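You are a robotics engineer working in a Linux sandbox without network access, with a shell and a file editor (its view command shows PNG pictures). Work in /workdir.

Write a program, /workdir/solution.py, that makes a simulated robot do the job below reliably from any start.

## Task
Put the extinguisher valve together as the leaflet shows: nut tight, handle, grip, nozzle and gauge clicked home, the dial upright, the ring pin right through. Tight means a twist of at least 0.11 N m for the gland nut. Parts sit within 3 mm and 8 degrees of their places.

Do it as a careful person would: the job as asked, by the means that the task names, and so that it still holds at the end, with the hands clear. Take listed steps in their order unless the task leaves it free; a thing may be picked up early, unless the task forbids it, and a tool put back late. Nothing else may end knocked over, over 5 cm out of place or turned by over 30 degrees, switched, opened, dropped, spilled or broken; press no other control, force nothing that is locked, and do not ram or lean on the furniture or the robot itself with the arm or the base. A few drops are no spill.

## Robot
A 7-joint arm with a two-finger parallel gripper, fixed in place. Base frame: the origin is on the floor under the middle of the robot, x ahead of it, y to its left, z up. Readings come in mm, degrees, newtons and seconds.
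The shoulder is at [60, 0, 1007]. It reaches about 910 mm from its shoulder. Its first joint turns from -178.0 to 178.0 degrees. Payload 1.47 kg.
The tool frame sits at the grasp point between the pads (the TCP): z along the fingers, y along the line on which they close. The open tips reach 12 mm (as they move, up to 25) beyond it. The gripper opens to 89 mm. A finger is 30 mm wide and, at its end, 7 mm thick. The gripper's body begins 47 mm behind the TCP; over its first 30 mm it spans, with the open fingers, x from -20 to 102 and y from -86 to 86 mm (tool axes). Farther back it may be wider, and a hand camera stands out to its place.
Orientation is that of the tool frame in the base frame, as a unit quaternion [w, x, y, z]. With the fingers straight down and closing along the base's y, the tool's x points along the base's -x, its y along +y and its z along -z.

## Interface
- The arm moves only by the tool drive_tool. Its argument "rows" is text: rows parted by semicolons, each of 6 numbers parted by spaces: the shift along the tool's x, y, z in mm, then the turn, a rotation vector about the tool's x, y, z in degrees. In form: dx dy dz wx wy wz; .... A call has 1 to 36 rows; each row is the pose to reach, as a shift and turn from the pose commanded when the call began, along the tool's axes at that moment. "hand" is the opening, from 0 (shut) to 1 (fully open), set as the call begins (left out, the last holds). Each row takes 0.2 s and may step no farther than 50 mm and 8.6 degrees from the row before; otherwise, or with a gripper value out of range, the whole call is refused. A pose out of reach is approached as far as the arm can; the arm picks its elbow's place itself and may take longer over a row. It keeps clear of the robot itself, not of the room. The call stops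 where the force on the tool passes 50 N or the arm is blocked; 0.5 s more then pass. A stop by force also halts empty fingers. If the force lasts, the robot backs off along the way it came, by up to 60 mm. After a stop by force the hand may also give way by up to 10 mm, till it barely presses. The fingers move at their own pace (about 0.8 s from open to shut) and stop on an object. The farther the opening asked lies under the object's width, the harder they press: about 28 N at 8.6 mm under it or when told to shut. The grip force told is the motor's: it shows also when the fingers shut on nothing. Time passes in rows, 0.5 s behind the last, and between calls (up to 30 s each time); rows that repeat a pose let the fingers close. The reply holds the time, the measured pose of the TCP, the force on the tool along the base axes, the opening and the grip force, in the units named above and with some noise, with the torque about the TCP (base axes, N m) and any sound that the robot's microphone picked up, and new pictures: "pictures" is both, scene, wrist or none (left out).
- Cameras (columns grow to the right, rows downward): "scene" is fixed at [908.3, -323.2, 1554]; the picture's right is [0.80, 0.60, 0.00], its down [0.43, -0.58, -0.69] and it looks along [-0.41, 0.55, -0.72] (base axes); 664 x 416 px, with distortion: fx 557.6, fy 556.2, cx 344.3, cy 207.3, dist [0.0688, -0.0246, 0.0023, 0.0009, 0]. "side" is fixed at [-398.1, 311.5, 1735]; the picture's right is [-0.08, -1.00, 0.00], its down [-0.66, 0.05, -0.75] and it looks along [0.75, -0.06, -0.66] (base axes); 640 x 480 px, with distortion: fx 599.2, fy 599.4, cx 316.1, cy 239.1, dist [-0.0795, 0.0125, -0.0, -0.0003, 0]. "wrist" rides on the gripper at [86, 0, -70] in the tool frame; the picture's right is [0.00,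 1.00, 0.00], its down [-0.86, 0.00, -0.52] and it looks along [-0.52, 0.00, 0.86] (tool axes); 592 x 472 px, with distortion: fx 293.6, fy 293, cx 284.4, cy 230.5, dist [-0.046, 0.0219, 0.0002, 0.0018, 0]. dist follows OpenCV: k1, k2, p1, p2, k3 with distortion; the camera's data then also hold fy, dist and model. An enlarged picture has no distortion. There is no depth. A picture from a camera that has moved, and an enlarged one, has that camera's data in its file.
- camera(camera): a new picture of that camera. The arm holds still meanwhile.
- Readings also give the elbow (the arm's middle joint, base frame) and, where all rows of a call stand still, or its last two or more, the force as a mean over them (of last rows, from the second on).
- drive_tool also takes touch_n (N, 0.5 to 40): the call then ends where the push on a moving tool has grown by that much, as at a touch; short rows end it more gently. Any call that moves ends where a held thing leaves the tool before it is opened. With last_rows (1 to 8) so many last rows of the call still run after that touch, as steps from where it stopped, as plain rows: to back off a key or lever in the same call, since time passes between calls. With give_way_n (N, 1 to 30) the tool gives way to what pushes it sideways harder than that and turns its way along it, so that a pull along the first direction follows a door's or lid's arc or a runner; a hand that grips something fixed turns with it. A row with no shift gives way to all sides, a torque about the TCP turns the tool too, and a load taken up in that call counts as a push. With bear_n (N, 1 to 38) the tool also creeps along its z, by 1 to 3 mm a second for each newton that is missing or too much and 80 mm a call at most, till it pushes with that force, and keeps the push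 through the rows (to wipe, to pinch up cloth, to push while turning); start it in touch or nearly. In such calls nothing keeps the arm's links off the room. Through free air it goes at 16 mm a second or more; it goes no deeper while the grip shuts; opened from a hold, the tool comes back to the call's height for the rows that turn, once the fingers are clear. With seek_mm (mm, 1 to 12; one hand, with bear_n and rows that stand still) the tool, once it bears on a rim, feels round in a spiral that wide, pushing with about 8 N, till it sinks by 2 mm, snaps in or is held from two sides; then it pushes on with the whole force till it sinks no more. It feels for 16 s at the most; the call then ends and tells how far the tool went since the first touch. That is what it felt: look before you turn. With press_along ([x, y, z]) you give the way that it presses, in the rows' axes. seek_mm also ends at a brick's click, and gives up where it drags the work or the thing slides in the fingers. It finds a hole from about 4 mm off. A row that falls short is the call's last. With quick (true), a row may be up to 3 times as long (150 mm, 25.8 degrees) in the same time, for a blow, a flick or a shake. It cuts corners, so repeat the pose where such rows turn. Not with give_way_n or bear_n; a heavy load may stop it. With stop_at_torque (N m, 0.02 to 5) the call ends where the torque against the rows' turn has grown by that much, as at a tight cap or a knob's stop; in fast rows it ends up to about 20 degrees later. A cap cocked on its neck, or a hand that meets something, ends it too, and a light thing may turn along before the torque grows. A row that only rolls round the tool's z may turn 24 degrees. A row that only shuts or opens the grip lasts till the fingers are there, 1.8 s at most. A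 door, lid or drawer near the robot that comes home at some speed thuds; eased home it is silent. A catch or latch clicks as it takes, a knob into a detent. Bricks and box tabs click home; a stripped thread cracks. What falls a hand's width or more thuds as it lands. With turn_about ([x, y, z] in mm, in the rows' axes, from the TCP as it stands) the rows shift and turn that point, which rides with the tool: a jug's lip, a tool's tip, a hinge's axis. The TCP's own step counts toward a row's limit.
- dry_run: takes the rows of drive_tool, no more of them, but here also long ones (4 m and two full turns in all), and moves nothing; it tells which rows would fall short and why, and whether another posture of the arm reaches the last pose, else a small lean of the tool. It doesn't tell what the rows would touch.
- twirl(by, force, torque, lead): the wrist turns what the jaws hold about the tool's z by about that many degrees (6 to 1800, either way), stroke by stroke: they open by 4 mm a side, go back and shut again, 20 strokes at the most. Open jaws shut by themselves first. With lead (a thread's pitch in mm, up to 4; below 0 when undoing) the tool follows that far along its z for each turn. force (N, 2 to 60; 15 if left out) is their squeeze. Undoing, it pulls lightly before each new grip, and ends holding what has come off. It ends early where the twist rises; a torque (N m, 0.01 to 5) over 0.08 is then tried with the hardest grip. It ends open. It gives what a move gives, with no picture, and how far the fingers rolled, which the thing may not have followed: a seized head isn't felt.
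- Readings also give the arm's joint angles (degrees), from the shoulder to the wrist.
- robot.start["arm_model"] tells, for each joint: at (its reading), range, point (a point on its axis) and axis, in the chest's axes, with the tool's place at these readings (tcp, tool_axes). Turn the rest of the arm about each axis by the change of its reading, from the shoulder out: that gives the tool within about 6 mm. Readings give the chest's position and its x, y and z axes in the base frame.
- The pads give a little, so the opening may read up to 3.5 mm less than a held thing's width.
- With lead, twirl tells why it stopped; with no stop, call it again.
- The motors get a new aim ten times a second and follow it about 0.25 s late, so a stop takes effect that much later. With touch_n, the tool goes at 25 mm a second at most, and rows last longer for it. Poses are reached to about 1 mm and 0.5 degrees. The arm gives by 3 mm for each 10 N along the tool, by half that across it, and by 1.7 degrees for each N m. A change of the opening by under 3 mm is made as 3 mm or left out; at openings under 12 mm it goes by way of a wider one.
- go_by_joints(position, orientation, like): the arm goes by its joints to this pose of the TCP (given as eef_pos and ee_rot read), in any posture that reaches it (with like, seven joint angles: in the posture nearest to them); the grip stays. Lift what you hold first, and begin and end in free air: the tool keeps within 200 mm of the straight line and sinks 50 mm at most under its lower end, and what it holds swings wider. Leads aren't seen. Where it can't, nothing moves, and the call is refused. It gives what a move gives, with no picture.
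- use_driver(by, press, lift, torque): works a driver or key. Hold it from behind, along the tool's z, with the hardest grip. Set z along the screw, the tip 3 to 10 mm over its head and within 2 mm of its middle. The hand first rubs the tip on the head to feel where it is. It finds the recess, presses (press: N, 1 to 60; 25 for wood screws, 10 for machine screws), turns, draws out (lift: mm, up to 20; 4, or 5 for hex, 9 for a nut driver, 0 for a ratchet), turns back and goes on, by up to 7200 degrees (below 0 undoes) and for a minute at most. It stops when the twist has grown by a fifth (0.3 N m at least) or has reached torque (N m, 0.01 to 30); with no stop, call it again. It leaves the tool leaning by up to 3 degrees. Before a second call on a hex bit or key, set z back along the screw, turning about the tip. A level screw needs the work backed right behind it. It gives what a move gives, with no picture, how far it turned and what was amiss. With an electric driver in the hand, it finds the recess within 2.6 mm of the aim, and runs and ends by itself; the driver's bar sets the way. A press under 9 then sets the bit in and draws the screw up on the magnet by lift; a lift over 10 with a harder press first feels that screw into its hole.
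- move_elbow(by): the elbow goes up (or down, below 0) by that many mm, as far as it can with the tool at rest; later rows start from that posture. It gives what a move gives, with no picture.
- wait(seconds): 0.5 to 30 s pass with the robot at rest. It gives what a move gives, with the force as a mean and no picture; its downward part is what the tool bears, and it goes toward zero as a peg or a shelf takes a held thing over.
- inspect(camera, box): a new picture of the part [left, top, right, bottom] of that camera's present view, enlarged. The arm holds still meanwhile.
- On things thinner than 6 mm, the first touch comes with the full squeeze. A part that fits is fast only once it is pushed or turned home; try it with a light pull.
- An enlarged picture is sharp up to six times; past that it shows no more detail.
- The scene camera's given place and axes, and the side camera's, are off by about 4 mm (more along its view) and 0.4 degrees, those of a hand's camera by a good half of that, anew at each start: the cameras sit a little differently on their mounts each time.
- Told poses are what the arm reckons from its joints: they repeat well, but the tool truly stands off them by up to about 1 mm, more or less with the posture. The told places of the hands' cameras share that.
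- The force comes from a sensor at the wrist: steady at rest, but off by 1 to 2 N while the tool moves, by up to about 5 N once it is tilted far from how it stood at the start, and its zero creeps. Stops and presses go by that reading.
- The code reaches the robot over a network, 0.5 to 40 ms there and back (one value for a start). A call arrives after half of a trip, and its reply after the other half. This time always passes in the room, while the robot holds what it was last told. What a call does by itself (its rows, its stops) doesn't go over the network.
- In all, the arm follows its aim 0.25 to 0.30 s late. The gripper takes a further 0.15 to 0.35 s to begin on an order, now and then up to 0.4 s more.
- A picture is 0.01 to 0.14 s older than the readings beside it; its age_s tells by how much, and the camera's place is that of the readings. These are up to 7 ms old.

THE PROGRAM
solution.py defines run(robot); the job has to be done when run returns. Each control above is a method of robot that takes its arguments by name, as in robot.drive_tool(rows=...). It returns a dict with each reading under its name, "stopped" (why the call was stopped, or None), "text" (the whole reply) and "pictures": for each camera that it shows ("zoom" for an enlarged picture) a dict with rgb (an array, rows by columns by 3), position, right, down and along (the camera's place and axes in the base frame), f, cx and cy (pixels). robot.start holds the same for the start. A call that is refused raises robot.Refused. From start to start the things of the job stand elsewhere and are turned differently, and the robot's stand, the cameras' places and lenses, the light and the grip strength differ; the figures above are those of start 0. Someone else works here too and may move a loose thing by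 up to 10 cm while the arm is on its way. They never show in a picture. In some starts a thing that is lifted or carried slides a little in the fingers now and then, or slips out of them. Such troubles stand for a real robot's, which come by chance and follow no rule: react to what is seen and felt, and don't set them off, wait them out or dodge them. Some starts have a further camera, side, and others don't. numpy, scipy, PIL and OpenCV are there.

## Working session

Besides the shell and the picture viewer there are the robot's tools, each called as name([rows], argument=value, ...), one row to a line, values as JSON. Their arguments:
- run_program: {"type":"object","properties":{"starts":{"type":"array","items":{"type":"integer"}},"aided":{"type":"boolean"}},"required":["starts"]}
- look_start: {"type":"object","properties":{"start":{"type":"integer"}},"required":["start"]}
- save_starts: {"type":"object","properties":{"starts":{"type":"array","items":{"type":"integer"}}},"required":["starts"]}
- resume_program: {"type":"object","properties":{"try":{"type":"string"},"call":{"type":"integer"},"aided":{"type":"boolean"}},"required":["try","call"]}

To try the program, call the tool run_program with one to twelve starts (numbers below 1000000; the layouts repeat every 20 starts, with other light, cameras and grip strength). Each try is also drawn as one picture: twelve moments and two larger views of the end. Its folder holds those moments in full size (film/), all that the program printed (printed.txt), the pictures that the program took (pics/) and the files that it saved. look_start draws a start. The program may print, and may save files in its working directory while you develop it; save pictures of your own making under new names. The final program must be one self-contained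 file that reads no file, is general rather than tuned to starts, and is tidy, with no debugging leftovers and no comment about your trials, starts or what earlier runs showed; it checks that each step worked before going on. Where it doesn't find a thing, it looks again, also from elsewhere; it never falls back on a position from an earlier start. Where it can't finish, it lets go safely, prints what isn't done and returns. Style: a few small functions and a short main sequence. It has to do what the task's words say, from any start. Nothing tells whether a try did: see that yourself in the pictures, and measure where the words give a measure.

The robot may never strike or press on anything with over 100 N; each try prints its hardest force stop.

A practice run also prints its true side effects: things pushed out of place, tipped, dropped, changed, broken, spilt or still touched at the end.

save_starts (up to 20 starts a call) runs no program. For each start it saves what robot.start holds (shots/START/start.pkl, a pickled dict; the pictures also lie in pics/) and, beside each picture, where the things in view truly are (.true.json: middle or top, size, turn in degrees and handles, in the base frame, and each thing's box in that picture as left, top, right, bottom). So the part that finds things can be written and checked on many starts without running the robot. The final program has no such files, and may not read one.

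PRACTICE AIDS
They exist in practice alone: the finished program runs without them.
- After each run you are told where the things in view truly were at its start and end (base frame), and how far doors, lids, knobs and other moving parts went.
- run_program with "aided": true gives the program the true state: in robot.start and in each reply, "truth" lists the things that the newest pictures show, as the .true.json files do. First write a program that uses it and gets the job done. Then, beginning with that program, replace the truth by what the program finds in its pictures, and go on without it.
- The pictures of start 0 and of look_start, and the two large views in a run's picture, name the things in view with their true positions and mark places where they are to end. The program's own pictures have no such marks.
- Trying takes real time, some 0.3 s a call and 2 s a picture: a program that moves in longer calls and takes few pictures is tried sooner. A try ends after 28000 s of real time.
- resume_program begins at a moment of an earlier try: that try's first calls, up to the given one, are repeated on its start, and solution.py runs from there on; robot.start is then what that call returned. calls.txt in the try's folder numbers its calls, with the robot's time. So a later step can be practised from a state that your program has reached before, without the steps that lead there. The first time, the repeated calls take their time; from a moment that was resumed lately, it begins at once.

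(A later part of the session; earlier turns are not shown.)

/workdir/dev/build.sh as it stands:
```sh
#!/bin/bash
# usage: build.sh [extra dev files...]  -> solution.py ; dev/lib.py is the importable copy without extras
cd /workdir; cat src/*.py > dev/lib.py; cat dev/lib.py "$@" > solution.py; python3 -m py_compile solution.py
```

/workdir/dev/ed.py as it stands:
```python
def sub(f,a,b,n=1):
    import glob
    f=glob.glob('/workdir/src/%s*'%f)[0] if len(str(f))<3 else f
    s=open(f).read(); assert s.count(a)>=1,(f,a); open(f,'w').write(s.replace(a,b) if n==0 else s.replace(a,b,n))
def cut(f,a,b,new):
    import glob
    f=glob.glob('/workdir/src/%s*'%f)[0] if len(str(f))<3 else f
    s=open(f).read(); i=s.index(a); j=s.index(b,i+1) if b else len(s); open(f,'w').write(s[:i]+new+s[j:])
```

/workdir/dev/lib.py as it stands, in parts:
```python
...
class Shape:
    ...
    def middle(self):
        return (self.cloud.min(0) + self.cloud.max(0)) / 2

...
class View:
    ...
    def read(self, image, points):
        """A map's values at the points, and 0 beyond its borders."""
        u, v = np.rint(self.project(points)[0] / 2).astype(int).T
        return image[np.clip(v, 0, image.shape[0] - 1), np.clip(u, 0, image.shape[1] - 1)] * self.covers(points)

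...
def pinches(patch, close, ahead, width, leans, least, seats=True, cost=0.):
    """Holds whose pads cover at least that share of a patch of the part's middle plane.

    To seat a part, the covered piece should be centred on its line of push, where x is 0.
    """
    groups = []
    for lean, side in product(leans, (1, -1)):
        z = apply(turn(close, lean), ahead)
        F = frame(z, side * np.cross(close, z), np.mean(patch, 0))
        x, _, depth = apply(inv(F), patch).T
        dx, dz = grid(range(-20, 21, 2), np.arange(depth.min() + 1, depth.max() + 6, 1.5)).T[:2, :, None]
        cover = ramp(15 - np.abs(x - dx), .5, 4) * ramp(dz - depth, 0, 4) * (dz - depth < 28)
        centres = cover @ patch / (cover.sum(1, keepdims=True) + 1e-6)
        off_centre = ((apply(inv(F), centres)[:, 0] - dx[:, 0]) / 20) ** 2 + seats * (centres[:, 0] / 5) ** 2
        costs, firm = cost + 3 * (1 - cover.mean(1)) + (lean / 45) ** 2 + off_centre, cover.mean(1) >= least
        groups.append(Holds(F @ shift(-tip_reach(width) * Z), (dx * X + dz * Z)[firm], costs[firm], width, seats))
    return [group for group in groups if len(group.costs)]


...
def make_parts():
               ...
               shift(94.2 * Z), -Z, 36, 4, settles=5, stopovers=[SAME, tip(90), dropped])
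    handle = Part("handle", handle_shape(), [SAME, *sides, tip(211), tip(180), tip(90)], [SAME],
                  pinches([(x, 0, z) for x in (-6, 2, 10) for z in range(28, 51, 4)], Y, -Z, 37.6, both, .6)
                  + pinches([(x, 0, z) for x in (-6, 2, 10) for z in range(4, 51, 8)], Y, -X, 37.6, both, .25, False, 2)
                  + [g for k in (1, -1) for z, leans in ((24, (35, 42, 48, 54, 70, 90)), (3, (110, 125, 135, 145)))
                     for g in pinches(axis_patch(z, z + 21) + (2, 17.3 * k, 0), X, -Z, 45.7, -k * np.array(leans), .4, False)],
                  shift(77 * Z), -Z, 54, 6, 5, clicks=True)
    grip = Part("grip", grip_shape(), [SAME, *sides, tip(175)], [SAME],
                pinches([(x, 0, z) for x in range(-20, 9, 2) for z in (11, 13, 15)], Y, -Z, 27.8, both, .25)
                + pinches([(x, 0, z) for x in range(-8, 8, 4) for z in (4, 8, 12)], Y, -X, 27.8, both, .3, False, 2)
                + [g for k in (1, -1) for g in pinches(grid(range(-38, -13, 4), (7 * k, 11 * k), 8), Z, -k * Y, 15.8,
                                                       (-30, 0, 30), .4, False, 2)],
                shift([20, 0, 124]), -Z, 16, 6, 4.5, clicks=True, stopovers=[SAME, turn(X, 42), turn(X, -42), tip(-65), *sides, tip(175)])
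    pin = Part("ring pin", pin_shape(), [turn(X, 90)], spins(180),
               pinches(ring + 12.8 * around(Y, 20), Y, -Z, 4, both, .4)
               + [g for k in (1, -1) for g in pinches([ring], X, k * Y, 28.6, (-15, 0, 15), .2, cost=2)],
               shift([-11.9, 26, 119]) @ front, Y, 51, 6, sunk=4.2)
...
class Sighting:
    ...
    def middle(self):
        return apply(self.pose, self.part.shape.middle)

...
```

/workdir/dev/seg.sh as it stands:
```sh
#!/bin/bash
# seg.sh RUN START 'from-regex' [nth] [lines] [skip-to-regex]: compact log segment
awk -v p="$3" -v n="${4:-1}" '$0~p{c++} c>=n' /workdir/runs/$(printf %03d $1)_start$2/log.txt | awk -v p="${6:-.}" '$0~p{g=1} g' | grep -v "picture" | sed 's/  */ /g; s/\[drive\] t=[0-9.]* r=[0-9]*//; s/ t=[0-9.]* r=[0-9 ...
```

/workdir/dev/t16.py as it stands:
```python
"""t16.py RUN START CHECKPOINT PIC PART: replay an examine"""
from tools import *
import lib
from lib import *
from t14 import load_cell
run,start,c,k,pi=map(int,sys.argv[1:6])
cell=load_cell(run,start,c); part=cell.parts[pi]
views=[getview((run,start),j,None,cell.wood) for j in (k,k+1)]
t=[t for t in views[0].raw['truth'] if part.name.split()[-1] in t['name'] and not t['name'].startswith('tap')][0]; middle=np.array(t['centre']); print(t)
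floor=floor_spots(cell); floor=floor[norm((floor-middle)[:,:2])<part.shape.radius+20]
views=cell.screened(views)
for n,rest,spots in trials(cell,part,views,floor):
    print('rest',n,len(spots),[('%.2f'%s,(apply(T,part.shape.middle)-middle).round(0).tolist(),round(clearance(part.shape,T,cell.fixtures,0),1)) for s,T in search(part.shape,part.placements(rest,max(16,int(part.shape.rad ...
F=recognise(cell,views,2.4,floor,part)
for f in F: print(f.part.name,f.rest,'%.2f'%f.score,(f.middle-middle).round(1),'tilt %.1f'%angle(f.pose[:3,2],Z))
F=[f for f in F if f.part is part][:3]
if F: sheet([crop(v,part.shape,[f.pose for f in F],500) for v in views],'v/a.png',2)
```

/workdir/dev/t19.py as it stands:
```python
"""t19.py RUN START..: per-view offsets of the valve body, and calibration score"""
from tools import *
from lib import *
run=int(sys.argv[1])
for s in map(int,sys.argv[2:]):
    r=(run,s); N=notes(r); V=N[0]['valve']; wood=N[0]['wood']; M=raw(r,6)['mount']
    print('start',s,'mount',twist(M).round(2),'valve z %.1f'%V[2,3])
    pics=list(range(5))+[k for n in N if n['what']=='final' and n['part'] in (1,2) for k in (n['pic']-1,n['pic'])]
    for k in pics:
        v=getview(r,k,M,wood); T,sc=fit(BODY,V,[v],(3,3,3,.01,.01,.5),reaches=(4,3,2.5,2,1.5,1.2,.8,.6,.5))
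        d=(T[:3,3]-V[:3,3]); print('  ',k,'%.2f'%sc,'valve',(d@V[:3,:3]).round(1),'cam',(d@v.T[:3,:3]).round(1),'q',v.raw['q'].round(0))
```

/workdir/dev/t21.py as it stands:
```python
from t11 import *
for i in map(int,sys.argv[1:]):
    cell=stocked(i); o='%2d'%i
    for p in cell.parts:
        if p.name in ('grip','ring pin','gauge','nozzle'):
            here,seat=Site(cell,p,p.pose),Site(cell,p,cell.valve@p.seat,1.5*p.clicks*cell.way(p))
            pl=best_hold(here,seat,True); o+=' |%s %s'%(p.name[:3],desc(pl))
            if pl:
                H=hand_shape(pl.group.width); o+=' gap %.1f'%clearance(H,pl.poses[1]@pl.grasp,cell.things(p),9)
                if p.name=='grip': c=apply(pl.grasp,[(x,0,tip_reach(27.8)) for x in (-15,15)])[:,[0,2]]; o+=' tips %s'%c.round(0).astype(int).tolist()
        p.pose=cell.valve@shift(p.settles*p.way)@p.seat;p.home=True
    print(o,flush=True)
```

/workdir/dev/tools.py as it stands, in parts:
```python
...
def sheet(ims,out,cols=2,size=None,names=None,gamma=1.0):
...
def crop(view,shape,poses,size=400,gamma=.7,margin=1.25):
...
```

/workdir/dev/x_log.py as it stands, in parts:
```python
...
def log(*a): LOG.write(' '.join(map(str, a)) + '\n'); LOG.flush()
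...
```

resume_program(try="027_start1", call=230, aided=true)

```text
start 1: the program ran to its end; ended at 507 s after 36 calls; force stops 0; side effects: none; picture: runs/029_start1/film.png
truly, at the start (base frame, mm): valve spring middle [704.0, -18.0, 780.0], turned 93.0 degrees; valve stem middle [735.0, 194.0, 772.0], turned 18.0 degrees; ring pin middle [750.0, 78.0, 791.0], turned -46.0 degrees; gland nut middle [540.0, 121.0, 758.0], turned 66.0 degrees; carrying handle middle [563.0, 392.0, 769.0], turned -38.0 degrees; squeeze grip middle [440.0, 273.0, 758.0], turned -137.0 degrees; pressure gauge middle [851.0, 130.0, 762.0], turned -174.0 degrees; nozzle middle [747.0, -10.0, 786.0], turned 134.0 degrees
truly, at the end (base frame, mm): valve stem middle [617.0, 214.0, 851.0], turned 33.0 degrees; ring pin middle [750.0, 78.0, 791.0], turned -46.0 degrees; gland nut middle [617.0, 214.0, 848.0], turned 97.0 degrees; carrying handle middle [594.0, 237.0, 855.0], turned -45.0 degrees; squeeze grip middle [595.0, 235.0, 882.0], turned -45.0 degrees; pressure gauge middle [851.0, 130.0, 762.0], turned -174.0 degrees; nozzle middle [747.0, -10.0, 786.0], turned 134.0 degrees; valve parts holder middle [726.0, 12.0, 762.0], turned -46.0 degrees; leaflet middle [862.0, 374.0, 883.0], turned -48.0 degrees; tap bonnet middle [857.0, -55.0, 759.0], turned 135.0 degrees; tap bonnet middle [907.0, -6.0, 759.0], turned 135.0 degrees; tap bonnet middle [956.0, 44.0, 759.0], turned 135.0 degrees
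```

```bash
cd /workdir; cat > dev/tq.sh <<'E'
grep -E "^grasp|torque|tool.*|PLAN" /workdir/runs/$1*/log.txt | awk '/^grasp/{print;next} /torque/{print prev, $0} {prev=$0}' | sed 's/  */ /g; s/\[drive\] t=[0-9.]* r=[0-9]*//; s/w 2[0-9.]*//' | cut -c1-150
E
bash dev/tq.sh 029
```

```text
grasp -16 12 force 27.5
 250  [ 5.1 1.4 162.4]  F [-1.3 -1.6 3.3] | [-30. 2. 133.] 0/-45.0 tool [34.6 0.3 29.2] torque [-0.02 -0.05 0.01] 28.1
 251  [ 5.1 1.4 162.4]  F [-1.8 -2.9 6.1] | [-30. 2. 133.] 0/-45.0 tool [34.6 0.3 29.2] torque [-0.11 0.06 0.02] 27.8
 252  [ 4.9 1.2 162.4]  F [-1. -1.2 8.2] | [-30. 2. 133.] 0/-45.0 tool [34.5 0.4 29.2] torque [-0.09 0.03 0.01] 27.8
 253  [ 4.9 1.4 162.3]  F [-1.5 -3.7 11.3] | [-30. 2. 133.] 0/-45.0 tool [34.5 0.2 29.1] torque [-0.15 0.11 0.02] 28.1
 254  [ 5. 1.3 162.3]  F [-2. -3.4 13.7] | [-30. 2. 133.] 0/-45.0 tool [34.5 0.3 29.1] torque [-0.2 0.1 0.02] 27.9
 255  [ 4.9 1.3 162.3]  F [-1.4 -3.3 16.1] | [-30. 2. 133.] 0/-45.0 tool [34.4 0.2 29. ] torque [-0.25 0.14 0.02] 28.1
 256  [ 4.9 1.2 162.3]  F [-1.9 -2.9 18.4] | [-30. 2. 133.] 0/-45.0 tool [34.4 0.4 29.1] torque [-0.24 0.14 0.01] 28.2
 257  [ 4.9 1.2 162.2]  F [-1.5 -3.1 20.8] | [-30. 2. 133.] 0/-45.0 tool [34.5 0.2 28.9] torque [-0.34 0.14 0.02] 28.5
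 258  [ 4.9 1.2 162.2]  F [-1.9 -4.2 23.4] | [-30. 2. 133.] 0/-45.0 tool [34.5 0.2 28.9] torque [-0.36 0.18 0.02] 27.6
 259  [ 4.9 1. 162.2]  F [-2.2 -3.6 24.7] | [-30. 2. 133.] 1/-45.0 tool [34.5 0.4 28.9] torque [-0.3 0.16 0.02] 27.9
 260  [ 4.8 1. 162.1]  F [-1.8 -3.7 26.9] | [-30. 2. 133.] 1/-45.0 tool [34.4 0.3 28.8] torque [-0.3 0.15 0.02] 27.3
 261  [ 4.9 0.6 162.2]  F [-2.2 -3.1 29. ] | [-30. 2. 133.] 1/-45.0 tool [34.6 0.6 28.8] torque [-0.26 0.09 0.01] 28.0
 262  [ 4.8 0.5 162. ]  F [-1.6 -3.2 31.1] | [-30. 2. 133.] 1/-45.0 tool [34.6 0.6 28.5] torque [-0.23 0.11 0.02] 28.0
 263  [ 4.6 0.5 160.6]  F [-2. -4.4 32.8] | [-30. 1. 132.] 0/-45.0 tool [35.1 -0.1 28.1] snap torque [-0.25 0.16 0.02] 27.9
```

```bash
cd /workdir
dev/py - <<'E'
from ed import *
sub(5,"seats * (centres[:, 0] / 5) ** 2","seats * ((centres - np.mean(patch, 0))[:, 0] / 5) ** 2")
sub(5,"To seat a part, the covered piece should be centred on its line of push, where x is 0.","To seat a part, the covered piece should be centred on the line of push, which runs through the patch's middle.")
sub(5,"for x in range(-20, 9, 2) for z in (11, 13, 15)], Y, -Z, 27.8, both, .25)","for x in range(-32, -7, 2) for z in (11.5, 13.5, 15.5)], Y, -Z, 27.8, both, .2)")
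E
bash dev/build.sh dev/x_log.py dev/x_note.py; dev/py dev/t21.py 0 1 3 7 12 13 14 18 19 2>&1 | cut -c1-200; grep -nE "^(PLAN|CHECK|PRINT|  DRAG|  final|  pregr)" runs/027_start13/log.txt | tail -12
```

```text
 0 |gri 2.6(5,0) gap 4.5 tips [[-5, 11], [-35, 11]] |rin 3.0(16,89) gap 8.2 |gau 2.0(29,75) gap 5.5 |noz 2.3(44,52) gap 7.8
 1 |gri 2.6(0,0) gap 4.5 tips [[-35, 11], [-5, 11]] |rin 2.8(16,90) gap 8.2 |gau 2.2(38,80) gap 5.6 |noz 2.2(45,52) gap 7.8
 3 |gri 4.8(1,0) gap 4.5 tips [[-35, 11], [-5, 11]] |rin 3.9(29,89) gap 4.7 |gau 3.1(30,69) gap 5.6 |noz 3.1(15,19) gap 7.5
 7 |gri 3.2(0,0) gap 4.5 tips [[-5, 11], [-35, 11]] |rin 4.2(27,89) gap 4.7 |gau 2.4(37,80) gap 5.6 |noz -
12 |gri 3.1(5,0) gap 4.5 tips [[-35, 11], [-5, 11]] |rin 3.4(12,89) gap 8.2 |gau 2.4(37,57) gap 5.6 |noz -
13 |gri 2.6(1,0) gap 4.5 tips [[-5, 11], [-35, 11]] |rin 2.9(14,90) gap 8.2 |gau - |noz -
14 |gri 2.6(0,0) gap 4.5 tips [[-35, 11], [-5, 11]] |rin 3.8(28,89) gap 4.7 |gau 4.9(15,79) gap 5.6 |noz 3.2(15,20) gap 7.5
18 |gri 4.7(0,0) gap 4.5 tips [[-5, 11], [-35, 11]] |rin 2.7(13,89) gap 8.2 |gau 3.8(14,75) gap 5.5 |noz 2.0(44,44) gap 7.8
19 |gri 2.6(3,0) gap 4.5 tips [[-5, 11], [-35, 11]] |rin 3.0(13,89) gap 8.2 |gau 2.1(29,75) gap 5.5 |noz 2.4(44,44) gap 7.8
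591:  pregrasp grip p124 0.93 moved [0.6 0.  0.1] turn [-0.   0.  -0.1] err [-0.1  1.7  1.1] tilt 0/0
627:  final grip p129 0.79 moved [ 0.2 -1.2  0.4] turn [-3.  -0.4 -1.2] err [-0.8  2.6 -1.1] tilt 0/3
628:CHECKPOINT ring pin 544
634:PLAN ring pin rest 0 SEAT 2.9 w 4 tilts [16, 90] at [174.  46.  40.] call 549
639:  pregrasp pin p132 0.95 moved [-0.1  1.2 -0. ] turn [-0.   0.  -0.3] err [0.4 0.4 0. ] tilt 4/3
676:  final pin p137 0.90 moved [-0.5  0.5 -0.1] turn [-1.2  0.4 -2. ] err [0.3 1.2 0.3] tilt 93/91
677:CHECKPOINT gauge 584
685:  DRAG  call 591
694:CHECKPOINT gauge 599
704:  DRAG  call 608
712:CHECKPOINT gauge 615
798:PRINT Stopped: the gauge was not found. Not done: gauge, nozzle. call 700
```

View /workdir/runs/027_start13/film.png

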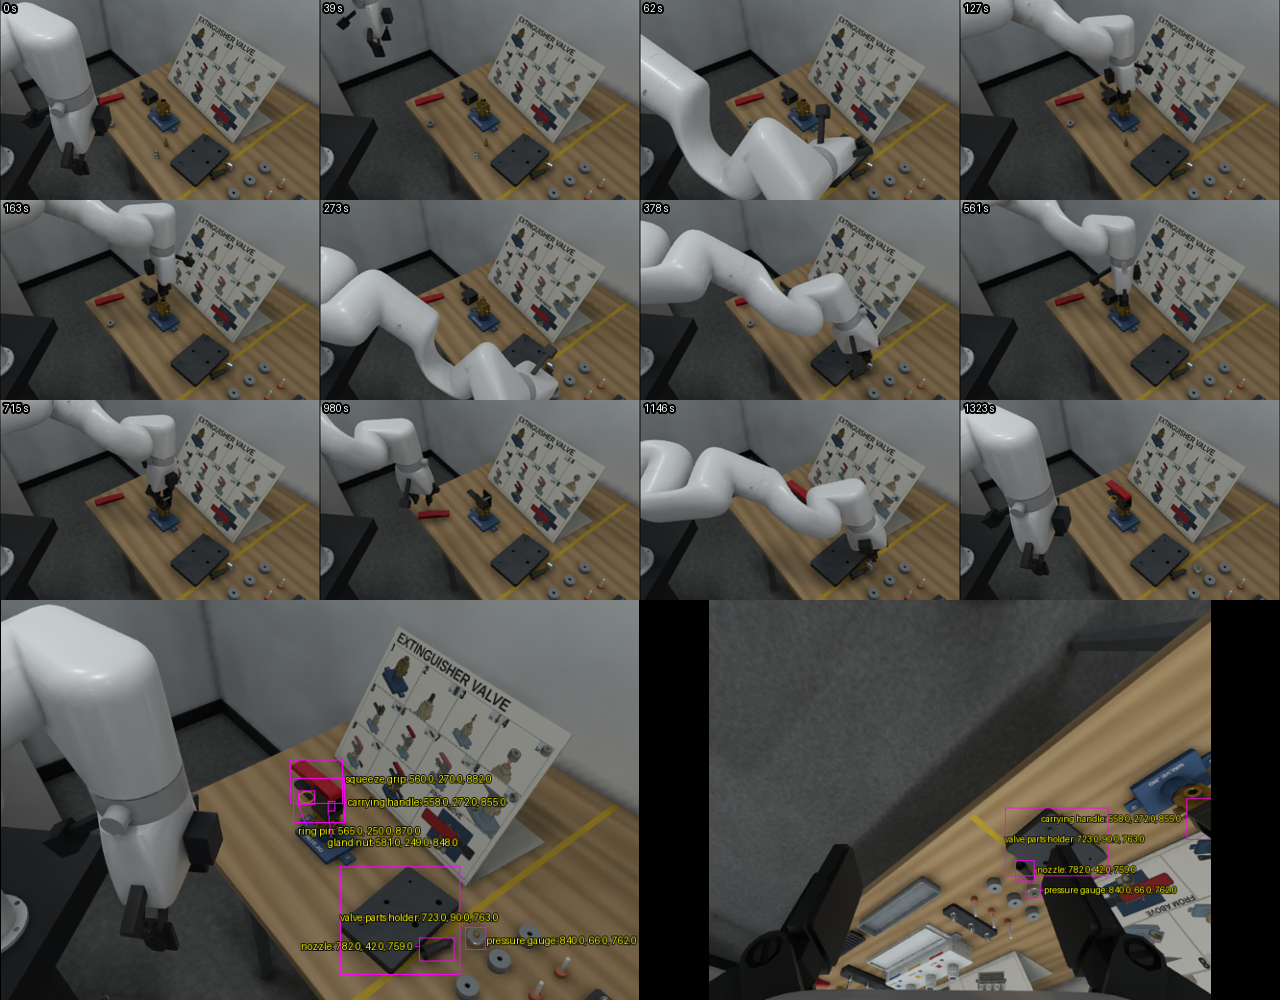

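```bash
cd /workdir; grep -nE "^(PLAN|CHECK|PRINT|  DRAG|  final|  pregr)" runs/027_start13/log.txt | sed -n 5,22p | cut -c1-140; W=130 dev/seg.sh 27 13 'CHECKPOINT gland' 1 50; W=130 dev/seg.sh 27 13 'CHECKPOINT gauge' 1 34
```

```text
94:CHECKPOINT stem 84
102:PLAN stem rest 0 SEAT 0.6 w 8 tilts [0, 0] at [102. -67.  22.] call 91
108:  pregrasp stem p31 0.92 moved [-1.2  0.7 -0. ] turn [-0. -0. -0.] err [ 1.7  1.5 -0.4] tilt 0/0
134:  final stem p36 0.89 moved [-0.1  0.6 -0.6] turn [ 0.  -0.1 -0. ] err [-0.6  1.5 -0.2] tilt 0/0
135:CHECKPOINT gland nut 118
144:  DRAG  call 126
152:CHECKPOINT gland nut 133
162:  DRAG  call 142
171:CHECKPOINT gland nut 150
181:  DRAG  call 159
190:CHECKPOINT gland nut 167
200:  DRAG  call 176
208:CHECKPOINT gland nut 183
252:PLAN gland nut rest 0 SEAT 2.2 w 27 tilts [0, 0] at [ -97. -169.    8.] call 226
258:  pregrasp nut p61 0.95 moved [ 0.3  0.2 -0.1] turn [ 0.  0. -0.] err [ 0.2  0.9 -0.5] tilt 0/0
282:  final nut p66 0.91 moved [ 0.1 -0.   4.3] turn [ 0.1 -0.1 -0. ] err [-0.1  1.4  0.7] tilt 0/0
283:CHECKPOINT gland nut 251
297:  final nut p68 0.86 moved [ 0.   0.  -0.3] turn [-0.1 -0.2  0. ] err [-0.1  1.3  0.3] tilt 0/0
CHECKPOINT gland nut 118
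 119 [go_by] [112.9 -12.3 183.6] w 88.8 F [-0.8 -0.2 0.4] | [-96 -168 7] 0/-26.0 
 120 [go_by] [232.5 14.1 146.6] w 88.8 F [-0.8 -0.3 0.4] | [-96 -168 7] 0/-26.0 
 121  [232.7 14.4 95.4] w 88.8 F [-0.5 -0.4 0.4] | [-96 -168 7] 0/-26.0 
 123  [231.9 14.1 146.5] w 88.8 F [-0.4 -0.5 -0.1] | [-96 -168 7] 0/-26.0 
 124 [go_by] [270.2 -1 139.2] w 88.8 F [-0.4 -0.4 0.2] | [-96 -168 7] 0/-26.0 
 125  [270.1 -0.1 106.9] w 88.8 F [-0 -0.3 0.3] | [-96 -168 7] 0/-26.0 
 DRAG call 126
 127  [270.3 -1.1 106.7] w 0.0 F [-0.3 -0.2 0.3] | [-96 -168 7] 0/-26.0 
 128  [270.4 -1 131.4] w 0.0 F [-0.1 -0.3 0.5] | [-96 -168 7] 0/-26.0 
 129 [go_by] [295.2 35.9 131] w 0.0 F [0.1 -0.5 0.5] | [-96 -168 7] 0/-26.0 
 130  [294.8 36.8 71.5] w 0.0 F [-0.2 -0.4 0.2] | [-96 -168 7] 0/-26.0 
 131  [295.3 36.7 53.2] w 0.0 F [-0.3 -0.6 0.9] | [-96 -168 7] 0/-26.0 st 8
 132  [319.2 41.9 51.4] w 0.0 F [-0.4 -0.2 0.3] | [-96 -168 7] 0/-26.0 
 133  [319.3 41.5 81.2] w 0.0 F [0.1 -0.4 0.2] | [-96 -168 7] 0/-26.0 
CHECKPOINT gland nut 133
 134  [319.2 41.9 131.4] w 0.0 F [-0.1 0 0.3] | [-96 -168 7] 0/-26.0 
 135 [go_by] [279.7 17.5 131.1] w 0.0 F [-0.2 0.2 0.4] | [-96 -168 7] 0/-26.0 
 136  [280 18.5 108.8] w 0.0 F [-0.3 -0.3 0.5] | [-96 -168 7] 0/-26.0 
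 137  [279.5 18.7 108.5] w 88.8 F [-0.3 -0.3 0.5] | [-96 -168 7] 0/-26.0 
 139  [279.8 17.8 182.9] w 88.8 F [-0.2 -0.2 0.4] | [-96 -168 7] 0/-26.0 
 140 [go_by] [330.2 -29.5 169.8] w 88.8 F [-0.1 1.3 0.7] | [-96 -168 7] 0/-26.0 
 141  [330.4 -31.7 86.7] w 88.8 F [0.2 1.5 1] | [-96 -168 7] 0/-26.0 
 DRAG call 142
 143  [330.3 -31.5 86.7] w 0.0 F [0.1 1.5 1] | [-96 -168 7] 0/-26.0 
 144  [330.2 -31.9 176.2] w 0.0 F [-0.3 1.8 0.7] | [-96 -168 7] 0/-26.0 
 145 [go_by] [285 4.7 153] w 0.0 F [0.1 0.6 0.7] | [-96 -168 7] 0/-26.0 
 146 [go_by] [289.8 41.7 176.3] w 0.0 F [-0.1 0 0.2] | [-96 -168 7] 0/-26.0 
 147  [289.9 41.1 71.5] w 0.0 F [-0.1 -0.1 0.5] | [-96 -168 7] 0/-26.0 
 148  [290.3 41.6 53.3] w 0.0 F [-0.5 0.1 0.9] | [-96 -168 7] 0/-26.0 st 9
 149  [314.4 46.7 51.3] w 0.0 F [-0.2 -0.1 0.3] | [-96 -168 7] 0/-26.0 
 150  [314.9 46.7 81] w 0.0 F [-0.4 0.1 0.2] | [-96 -168 7] 0/-26.0 
CHECKPOINT gland nut 150
 151  [314.4 46.2 131.4] w 0.0 F [-0.4 -0.1 0.3] | [-96 -168 7] 0/-26.0 
 152 [go_by] [278 19.3 131] w 0.0 F [-0 0.1 0.5] | [-96 -168 7] 0/-26.0 
 153  [277.5 18.8 108.2] w 0.0 F [-0.2 -0.1 -0] | [-96 -168 7] 0/-26.0 
 154  [277.1 19.1 107.9] w 88.8 F [-0.2 -0.1 0.2] | [-96 -168 7] 0/-26.0 
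 156  [277.2 18.9 183.8] w 88.8 F [-0.1 0.3 0.4] | [-96 -168 7] 0/-26.0 
 157 [go_by] [328.4 -28.6 169.7] w 88.8 F [-0.1 1.1 0.7] | [-96 -168 7] 0/-26.0 
 158  [329.6 -29.5 86] w 88.8 F [0.1 1.2 1.1] | [-96 -168 7] 0/-26.0 
 DRAG call 159
 160  [329.5 -29.3 86.7] w 0.0 F [0 1.4 1.1] | [-96 -168 7] 0/-26.0 
 161  [328.9 -29.3 175.1] w 0.0 F [-0.2 1.3 0.8] | [-96 -168 7] 0/-26.0 
 162 [go_by] [284.2 6.4 153.4] w 0.0 F [0.1 0.6 0.4] | [-96 -168 7] 0/-26.0 
 163 [go_by] [289.5 41.5 175.8] w 0.0 F [-0 -0.1 0.2] | [-96 -168 7] 0/-26.0 
 164  [289.3 41.8 72.1] w 0.0 F [-0.3 0 0.6] | [-96 -168 7] 0/-26.0 
 165  [289.5 42.6 53.3] w 0.0 F [-0.4 -0.2 1] | [-96 -168 7] 0/-26.0 st 10
 166  [313.9 47.2 51.1] w 0.0 F [-0.2 -0.1 0.3] | [-96 -168 7] 0/-26.0 
 167  [314.1 47.2 81] w 0.0 F [-0.1 -0.1 0.3] | [-96 -168 7] 0/-26.0 
CHECKPOINT gland nut 167
CHECKPOINT gauge 584
 585 [go_by] [248 12.8 138.9] w 88.8 F [-0.2 0.1 0.5] | [288 41 14] 90/53.0 
 586  [246.4 12.6 112.5] w 88.8 F [-0 -0.1 0.2] | [288 41 14] 90/53.0 
 588  [246.9 11.5 183.2] w 88.8 F [0.1 0.2 -0.1] | [288 41 14] 90/53.0 
 589 [go_by] [302.3 -36.1 169.4] w 88.8 F [0.7 1.3 0.9] | [288 41 14] 90/53.0 
 590  [302 -35.1 90.5] w 88.8 F [0.4 1.3 0.9] | [288 41 14] 90/53.0 
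 DRAG call 591
 592  [301 -35.1 89.6] w 0.0 F [0.2 1.6 0.8] | [288 41 14] 90/53.0 
 593  [300.8 -35.4 176.8] w 0.0 F [0.3 1.4 0.7] | [288 41 14] 90/53.0 
 594 [go_by] [270.9 3.2 154.2] w 0.0 F [0.1 0.4 0.3] | [288 41 14] 90/53.0 
 595 [go_by] [289.9 40.2 176.2] w 0.0 F [-0.2 -0.1 0.5] | [288 41 14] 90/53.0 
 596  [290.5 40.2 75.5] w 0.0 F [-0.1 0.1 0.3] | [288 41 14] 90/53.0 
 597  [290.8 40.9 53.4] w 0.0 F [-0.1 -0.1 1] | [288 42 14] 90/55.0 st 10
 598  [304.9 61.7 51.4] w 0.0 F [-0 -0.1 0.2] | [287 49 14] 90/-129.0 
 599  [304.9 61.9 81.5] w 0.0 F [-0.1 -0.1 0.3] | [287 49 14] 90/-129.0 
CHECKPOINT gauge 599
 600  [304.4 61.4 130.7] w 0.0 F [-0.1 0.4 0.2] | [287 49 14] 90/-129.0 
 601 [go_by] [260.6 32.6 129.7] w 0.0 F [0.1 0.1 0.1] | [287 49 14] 90/-129.0 
 602  [261.4 31.8 113.2] w 0.0 F [0.3 -0.4 0.7] | [287 49 14] 90/-129.0 
 603  [262.2 31.5 113.4] w 88.8 F [0.2 0.3 0.4] | [287 49 14] 90/-129.0 
 605  [262.7 31 184] w 88.8 F [-0 0.1 0.4] | [287 49 14] 90/-129.0 
 606 [go_by] [315.8 -15.8 169.7] w 88.8 F [0.1 1.6 0.8] | [287 49 14] 90/-129.0 
 607  [316.6 -16.3 90.7] w 88.8 F [0.1 1.5 0.6] | [287 49 14] 90/-129.0 
 DRAG call 608
 609  [316.5 -16.3 90.7] w 0.0 F [0.2 1.6 0.9] | [287 49 14] 90/-129.0 
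 610  [315.4 -16 176.5] w 0.0 F [0.4 1.5 0.5] | [287 49 14] 90/-129.0 
 611 [go_by] [279.9 46.8 174.2] w 0.0 F [0.3 -0 0.9] | [287 49 14] 90/-129.0 
 612  [278.6 46.9 72.7] w 0.0 F [-0.1 0 0.8] | [287 49 14] 90/-129.0 
 613  [278.9 46.7 51.3] w 0.0 F [-0.1 0.3 1.4] | [287 49 14] 90/-129.0 st 9
 614  [300.2 60.2 49.1] w 0.0 F [-0.1 0.2 0.8] | [313 55 11] 180/168.0 
 615  [299.6 60.5 79.3] w 0.0 F [-0.1 0.3 0.6] | [313 55 11] 180/168.0 
CHECKPOINT gauge 615
 616  [299.9 59.8 129] w 0.0 F [-0.1 0.2 0.5] | [313 55 11] 180/168.0 
 617 [go_by] [268.7 34.4 130.9] w 0.0 F [0.1 0.4 0.7] | [313 55 11] 180/168.0 
```

```bash
cd /workdir; grep -n "picture" runs/027_start13/log.txt | sed -n '7,24p' | tr -d ' \n'; echo; grep -n CHECKPOINT runs/027_start13/log.txt | head -3; dev/py dev/t14.py 27 13 49 8 s
```

```text
22:22[picture6]27:27[picture7]29:29[picture8]31:31[picture9]33:33[picture10]35:35[picture11]37:37[picture12]39:39[picture13]41:41[picture14]43:43[picture15]45:45[picture16]47:47[picture17]49:49[picture18]51:51[picture19]53:52[picture20]55:53[picture21]59:56[picture22]63:60[picture23]
56:CHECKPOINT spring 53
94:CHECKPOINT stem 84
135:CHECKPOINT gland nut 118Traceback (most recent call last):
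  File "/workdir/dev/t14.py", line 15, in <module>
    cell=load_cell(run,start,c)
  File "/workdir/dev/t14.py", line 6, in load_cell
    I=pickle.load(open(f'{rundir((run,start))}/c_{c}.pkl','rb'))
                  ~~~~^^^^^^^^^^^^^^^^^^^^^^^^^^^^^^^^^^^^^^^^^
FileNotFoundError: [Errno 2] No such file or directory: '/workdir/runs/027_start13/c_49.pkl'
```

```bash
cd /workdir; dev/py dev/t14.py 27 13 53 8 s
```

```text
outline 6 [array([0., 0., 0.]), array([ 25., 141.,   0.]), array([212., -10.,  -0.])]
[-285. -200.   -0.] [438.  208.   17.8]
ring pin 0 0.87 [175.  47.  42.]
bonnet 0 0.78 [358. -19.   9.]
bonnet 0 0.75 [358. 120.   9.]
bonnet 0 0.74 [358.  51.   9.]
grip 0 0.69 [-218. -106.    8.]
stem 0 0.67 [101. -66.  22.]
spring 0 0.65 [ 116. -115.   11.]
gland nut 1 0.65 [292.  43.  13.]
gauge 1 0.62 [286.  40.  14.]
bonnet 0 0.60 [ -99. -169.    9.]
handle 1 0.55 [-155.   20.   19.]
spring 0 0.55 [295.  38.  11.]
nozzle 0 0.55 [288.  -2.   9.]
gland nut 0 0.49 [ -99. -170.    8.]
nozzle 0 0.46 [243.  -7.  36.]
stem 0 0.46 [272.  37.  22.]
gland nut 0 0.42 [362.  51.   8.]
spring 1 0.40 [364. 113.   7.]
{'valve spring': [117.0, -116.0, 11.0], 'valve stem': [103.0, -64.0, 21.0], 'ring pin': [175.0, 47.0, 40.0], 'gland nut': [-96.0, -168.0, 7.0], 'carrying handle': [-155.0, 20.0, 18.0], 'squeeze grip': [-216.0, -105.0, 7.0], 'pressure gauge': [287.0, 41.0, 14.0], 'nozzle': [288.0, -3.0, 8.0]}
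```

View /workdir/v/a.png

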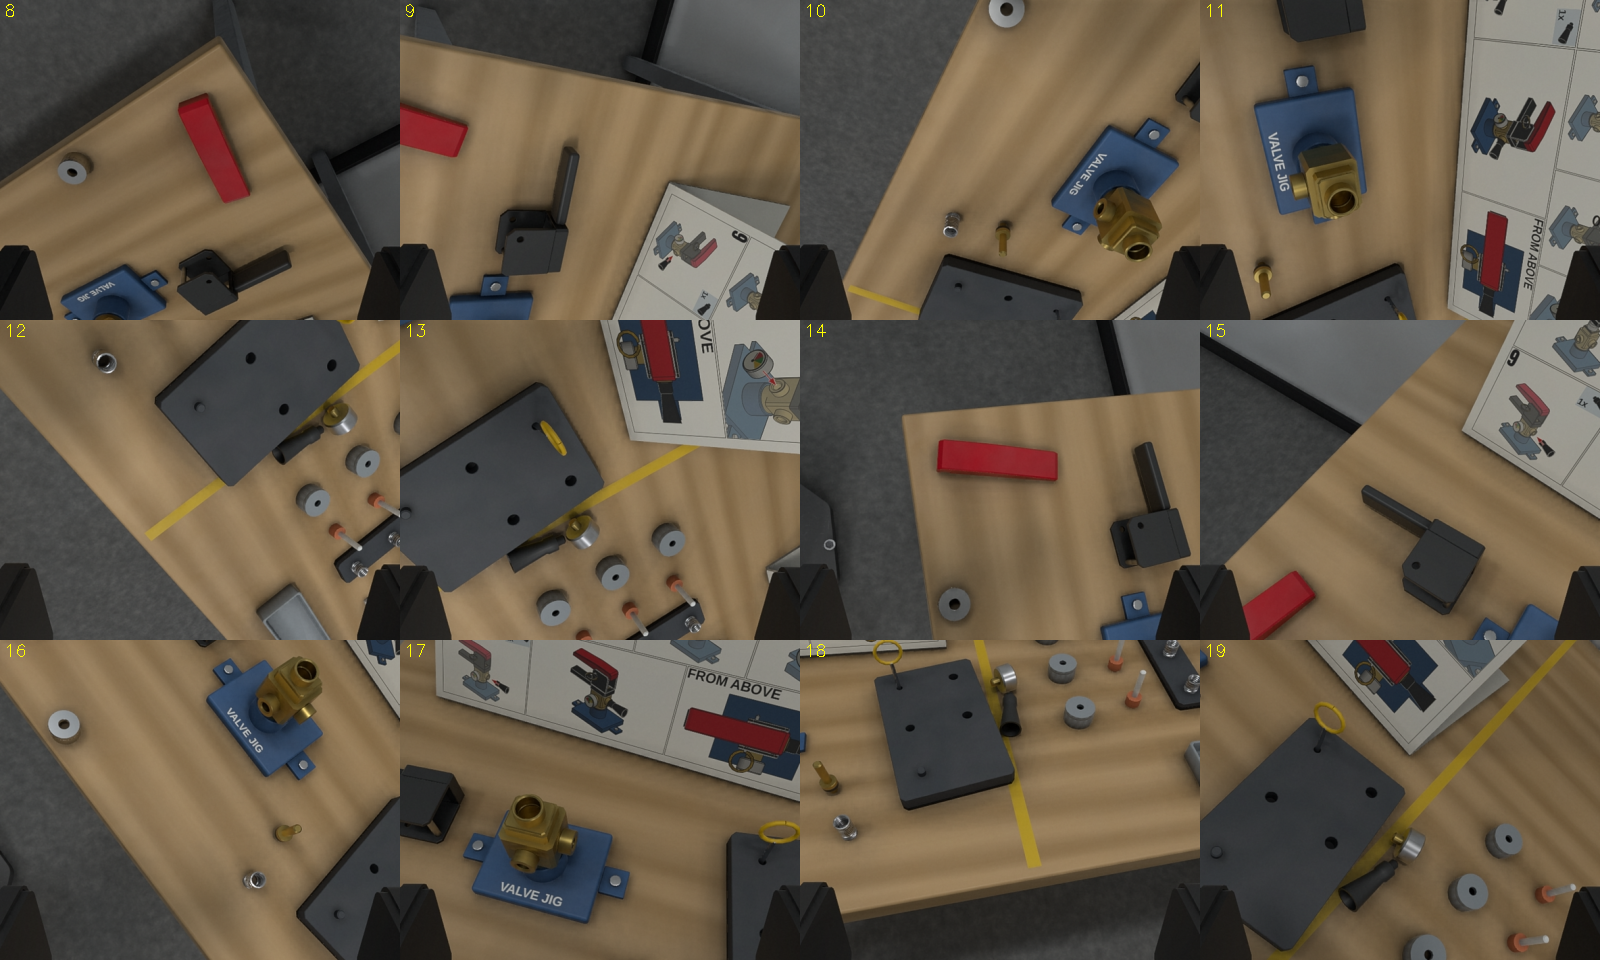

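```bash
cd /workdir; sed -i 's/M=raw(r,6)/M=raw(r,9)/; s/pics=list(range(5))/pics=list(range(8))+[10,11,17]/' dev/t19.py; dev/py dev/t19.py 27 13 1 7 | cut -c1-130
```

```text
start 13 mount [-0.68 -2.39 -3.12  0.13 -0.18 -0.08] valve z 750.8
   0 0.80 valve [0.  0.1 0.2] cam [-0.2  0.  -0.1] q [ 39.  -1.   5. 120. -42.  60. 135.]
   1 0.75 valve [ 0.1 -0.1 -0.2] cam [0.1 0.1 0.2] q [ 66.  46.  -6.  90. -63.  91. 139.]
   2 0.88 valve [-0.1 -0.1 -0.3] cam [-0.1  0.1  0.3] q [ 29.   3.  -3. 140.   3.   4.  -2.]
   3 0.79 valve [ 0.1 -0.5  0.2] cam [ 0.4 -0.3 -0.2] q [ 44.  19.  -3. 108. -39.  57. 131.]
   4 0.77 valve [-0.1  0.2  0.7] cam [-0.1  0.3 -0.6] q [ 51.  38. -21.  77.  -8.  81. 146.]
   5 0.88 valve [0.  0.3 0.4] cam [ 0.3 -0.1 -0.3] q [   8.   19.    3.  108.   39.   58. -132.]
   6 0.82 valve [0.3 1.5 0.6] cam [ 1.4 -0.8  0. ] q [ -15.   46.    6.   90.   62.   91. -139.]
   7 0.75 valve [ 0.  -0.2 -0.1] cam [-0.1 -0.1 -0. ] q [  21.    5.   10.  126.  -16.   35. -138.]
   10 0.73 valve [-1.3  0.1 -0.9] cam [ 0.7 -1.5  0.2] q [  30.  -16.   -1.  125.   -1.   70. -134.]
   11 0.75 valve [-0.5  0.1 -0. ] cam [ 0.  -0.5 -0.2] q [  29.   -2.   -2.  118.   17.   45. -114.]
   17 0.66 valve [-0.   2.   0.2] cam [ 0.5 -1.8  0.8] q [  -4.   -1.    0.  134.   85.   54. -124.]
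   35 0.77 valve [ 0.  -0.4 -0.3] cam [-0.3 -0.3  0.1] q [ 29.   6.   9. 117. -30.  49. -99.]
   36 0.75 valve [0.2 0.5 0.3] cam [-0.6 -0.   0.1] q [ 30.  -6.  -7. 142.  50.  12.  47.]
   65 0.71 valve [ 0.  -0.4 -0.1] cam [-0.4 -0.2 -0. ] q [ 30.   6.   9. 117. -30.  49. -98.]
   66 0.67 valve [0.  0.2 0.2] cam [-0.3  0.1  0. ] q [ 30.  -6.  -7. 142.  51.  12.  45.]
   67 0.73 valve [ 0.2 -0.3 -0.1] cam [-0.3 -0.   0.1] q [ 30.   6.   8. 118. -30.  48. -99.]
   68 0.69 valve [-0.   0.3  0.3] cam [-0.4  0.2  0.1] q [ 29.  -6.  -6. 142.  51.  12.  45.]
start 1 mount [ 0.54  0.89  1.71  0.21 -0.    0.03] valve z 749.8
   0 0.72 valve [ 0.4 -0.3 -0.3] cam [-0.2  0.5  0.2] q [  11.    4.   -7.  115.   42.   61. -134.]
   1 0.78 valve [0.2 0.7 0.1] cam [ 0.7  0.1 -0. ] q [ 25.  23.   8.  96. -19.  61. -84.]
   2 0.84 valve [0.  0.1 0.1] cam [-0.  -0.1 -0.1] q [ 24.   6.  -3. 136.   3.   5.  -2.]
   3 0.82 valve [-0.1 -0.1  0.4] cam [ 0.   0.1 -0.4] q [ 36.  22.  -0. 104. -40.  59. 131.]
   4 0.83 valve [ 0.  -0.1  0.3] cam [ 0.  -0.1 -0.3] q [ 45.  43. -22.  69.  -5.  84. 144.]
   5 0.82 valve [-0.2 -0.6 -0.2] cam [-0.7  0.   0.1] q [   5.   22.    2.  104.   39.   58. -130.]
   6 0.78 valve [-0.3  0.3 -0.4] cam [0.  0.  0.6] q [ -19.   49.    7.   85.   63.   91. -136.]
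   7 0.75 valve [ 0.   0.5 -0.2] cam [0.3 0.1 0.4] q [  25.    8.    0.  122.  -15.   35. -139.]
   10 0.60 valve [-0.4 -0.1 -0.7] cam [ 0.1 -0.7  0.4] q [  25.  -12.   -2.  121.   -1.   70. -134.]
   11 0.69 valve [ 0.  -0.  -0.1] cam [-0.1 -0.   0.1] q [  25.    2.   -2.  114.   16.   46. -114.]
   17 0.72 valve [-0.5 -0.1 -0.4] cam [-0.5  0.2  0.3] q [ -10.    1.    4.  130.   84.   53. -123.]
   35 0.76 valve [-0.3  0.1  0. ] cam [ 0.1 -0.2 -0.2] q [ 19.  -3.   5. 138. -51.  13. -45.]
   36 0.74 valve [ 0.2 -0.  -0.5] cam [ 0.2 -0.5  0.2] q [ 17.  -3.   0. 138.  52.  13.  45.]
   43 0.72 valve [-0.2  0.3  0. ] cam [ 0.4  0.  -0.1] q [ 25.   9.   9. 114. -31.  50. -98.]
   44 0.66 valve [-0.1  0.  -0.4] cam [ 0.3 -0.1  0.3] q [ 16.  -2.   2. 138.  54.  13.  42.]
   45 0.74 valve [-0.2  0.4 -0. ] cam [ 0.5 -0.1 -0. ] q [ 28.   9.   6. 114. -30.  50. -99.]
   46 0.70 valve [-0.1 -0.1 -0.1] cam [0.1 0.  0. ] q [ 18.  -2.  -1. 138.  52.  13.  45.]
start 7 mount [-1.63  0.43 -2.87 -0.29  0.02 -0.01] valve z 750.5
   0 0.85 valve [-0.1  0.  -0.1] cam [-0.  -0.1  0.1] q [  20.  -23.  -11.  141.   37.   63. -136.]
   1 0.73 valve [ 0.1 -0.2  0.2] cam [-0.2  0.2 -0.1] q [ 40.  -2.   7. 129. -17.  54. -81.]
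   2 0.94 valve [ 0.1 -0.   0.1] cam [ 0.   0.  -0.1] q [ 25. -17.   5. 155.  55.  20. -77.]
   3 0.86 valve [-0.1 -0.2  0.2] cam [ 0.2  0.1 -0.2] q [ 46.  -1.   6. 133. -41.  56. 139.]
   4 0.91 valve [0.1 0.1 0.4] cam [-0.1  0.2 -0.4] q [ 51.  18. -16. 103.  -3.  78. 159.]
   5 0.87 valve [-0.   0.2  0.3] cam [ 0.2 -0.1 -0.2] q [  18.   -1.   -3.  133.   41.   56. -139.]
   6 0.81 valve [ 0.   0.9 -0.2] cam [ 0.5 -0.6  0.4] q [ -12.   12.    1.  140.   75.   75. -119.]
   7 0.83 valve [ 0.2  0.  -0.4] cam [-0.2 -0.2  0.3] q [  41.  -17.   -1.  150.  -16.   33. -136.]
   10 0.72 valve [ 0.3 -0.5 -0.6] cam [-0.2 -0.7  0.4] q [  63.  -25.   -4.  133.  -16.   90. -146.]
   11 0.74 valve [ 0.3 -0.1 -0.4] cam [-0.3 -0.1  0.4] q [  43.   -7.   -1.  116.   -1.   70. -135.]
   17 0.71 valve [0.5 0.4 0.6] cam [ 0.7  0.1 -0.5] q [   4.   -0.   -3.  117.   47.   77. -131.]
   35 0.76 valve [ 0.2 -0.4  0. ] cam [-0.4  0.  -0. ] q [ 48. -16.   2. 141. -28.  49. -96.]
   36 0.81 valve [-0.2  0.5 -0.1] cam [-0.2  0.2  0.5] q [ 13. -16.   3. 141.  30.  50.  94.]
   43 0.73 valve [ 0.3 -0.2  0.2] cam [-0.3  0.2  0. ] q [ 48. -15.   2. 141. -29.  48. -95.]
   44 0.75 valve [-0.4  0.4  0.1] cam [0.  0.4 0.4] q [ 14. -16.   3. 141.  30.  49.  94.]
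   45 0.76 valve [ 0.2 -0.2  0.1] cam [-0.2  0.1  0. ] q [ 48. -15.   2. 141. -29.  48. -95.]
   46 0.74 valve [-0.   0.4  0.1] cam [-0.2  0.2  0.2] q [ 14. -16.   2. 141.  30.  49.  94.]
```

```bash
cd /workdir; python3 - <<'E'
s=open('dev/t16.py').read()
s=s.replace("if part.name.split()[-1] in t['name']","if (sys.argv[6] if sys.argv[6:] else part.name.split()[-1]) in t['name']")
s=s.replace("F=[f for f in F if f.part is part][:3]\nif F: sheet([crop(v,part.shape,[f.pose for f in F],500) for v in views],'v/a.png',2)","F=F[:4]\nif F: sheet([crop(v,f.part.shape,[f.pose],350,margin=1.6) for v in views for f in F],'v/a.png',len(F),names=['%s %d %.2f'%(f.part.name,f.rest,f.score) for v in views for f in F])")
open('dev/t16.py','w').write(s)
E
dev/py dev/t16.py 27 13 118 37 2 gauge | cut -c1-200
```

```text
{'name': 'pressure gauge', 'centre': [812.0, 74.0, 765.0], 'size': [30.0, 30.0, 25.0], 'yaw': 60.0, 'tilt': 90, 'foot_top_z': [747.0, 782.0]}
rest 0 14 [('0.43', [2.0, -2.0, -6.0], np.float64(0.0))]
rest 1 38 [('0.74', [3.0, -5.0, -1.0], np.float64(0.0))]
rest 2 14 []
gland nut 1 0.77 [ 3.5 -4.8 -1.2] tilt 90.0
gauge 1 0.67 [-0.8 -2.2 -0. ] tilt 90.0
nozzle 0 0.43 [-42.4 -10.6  12.8] tilt 85.7
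```

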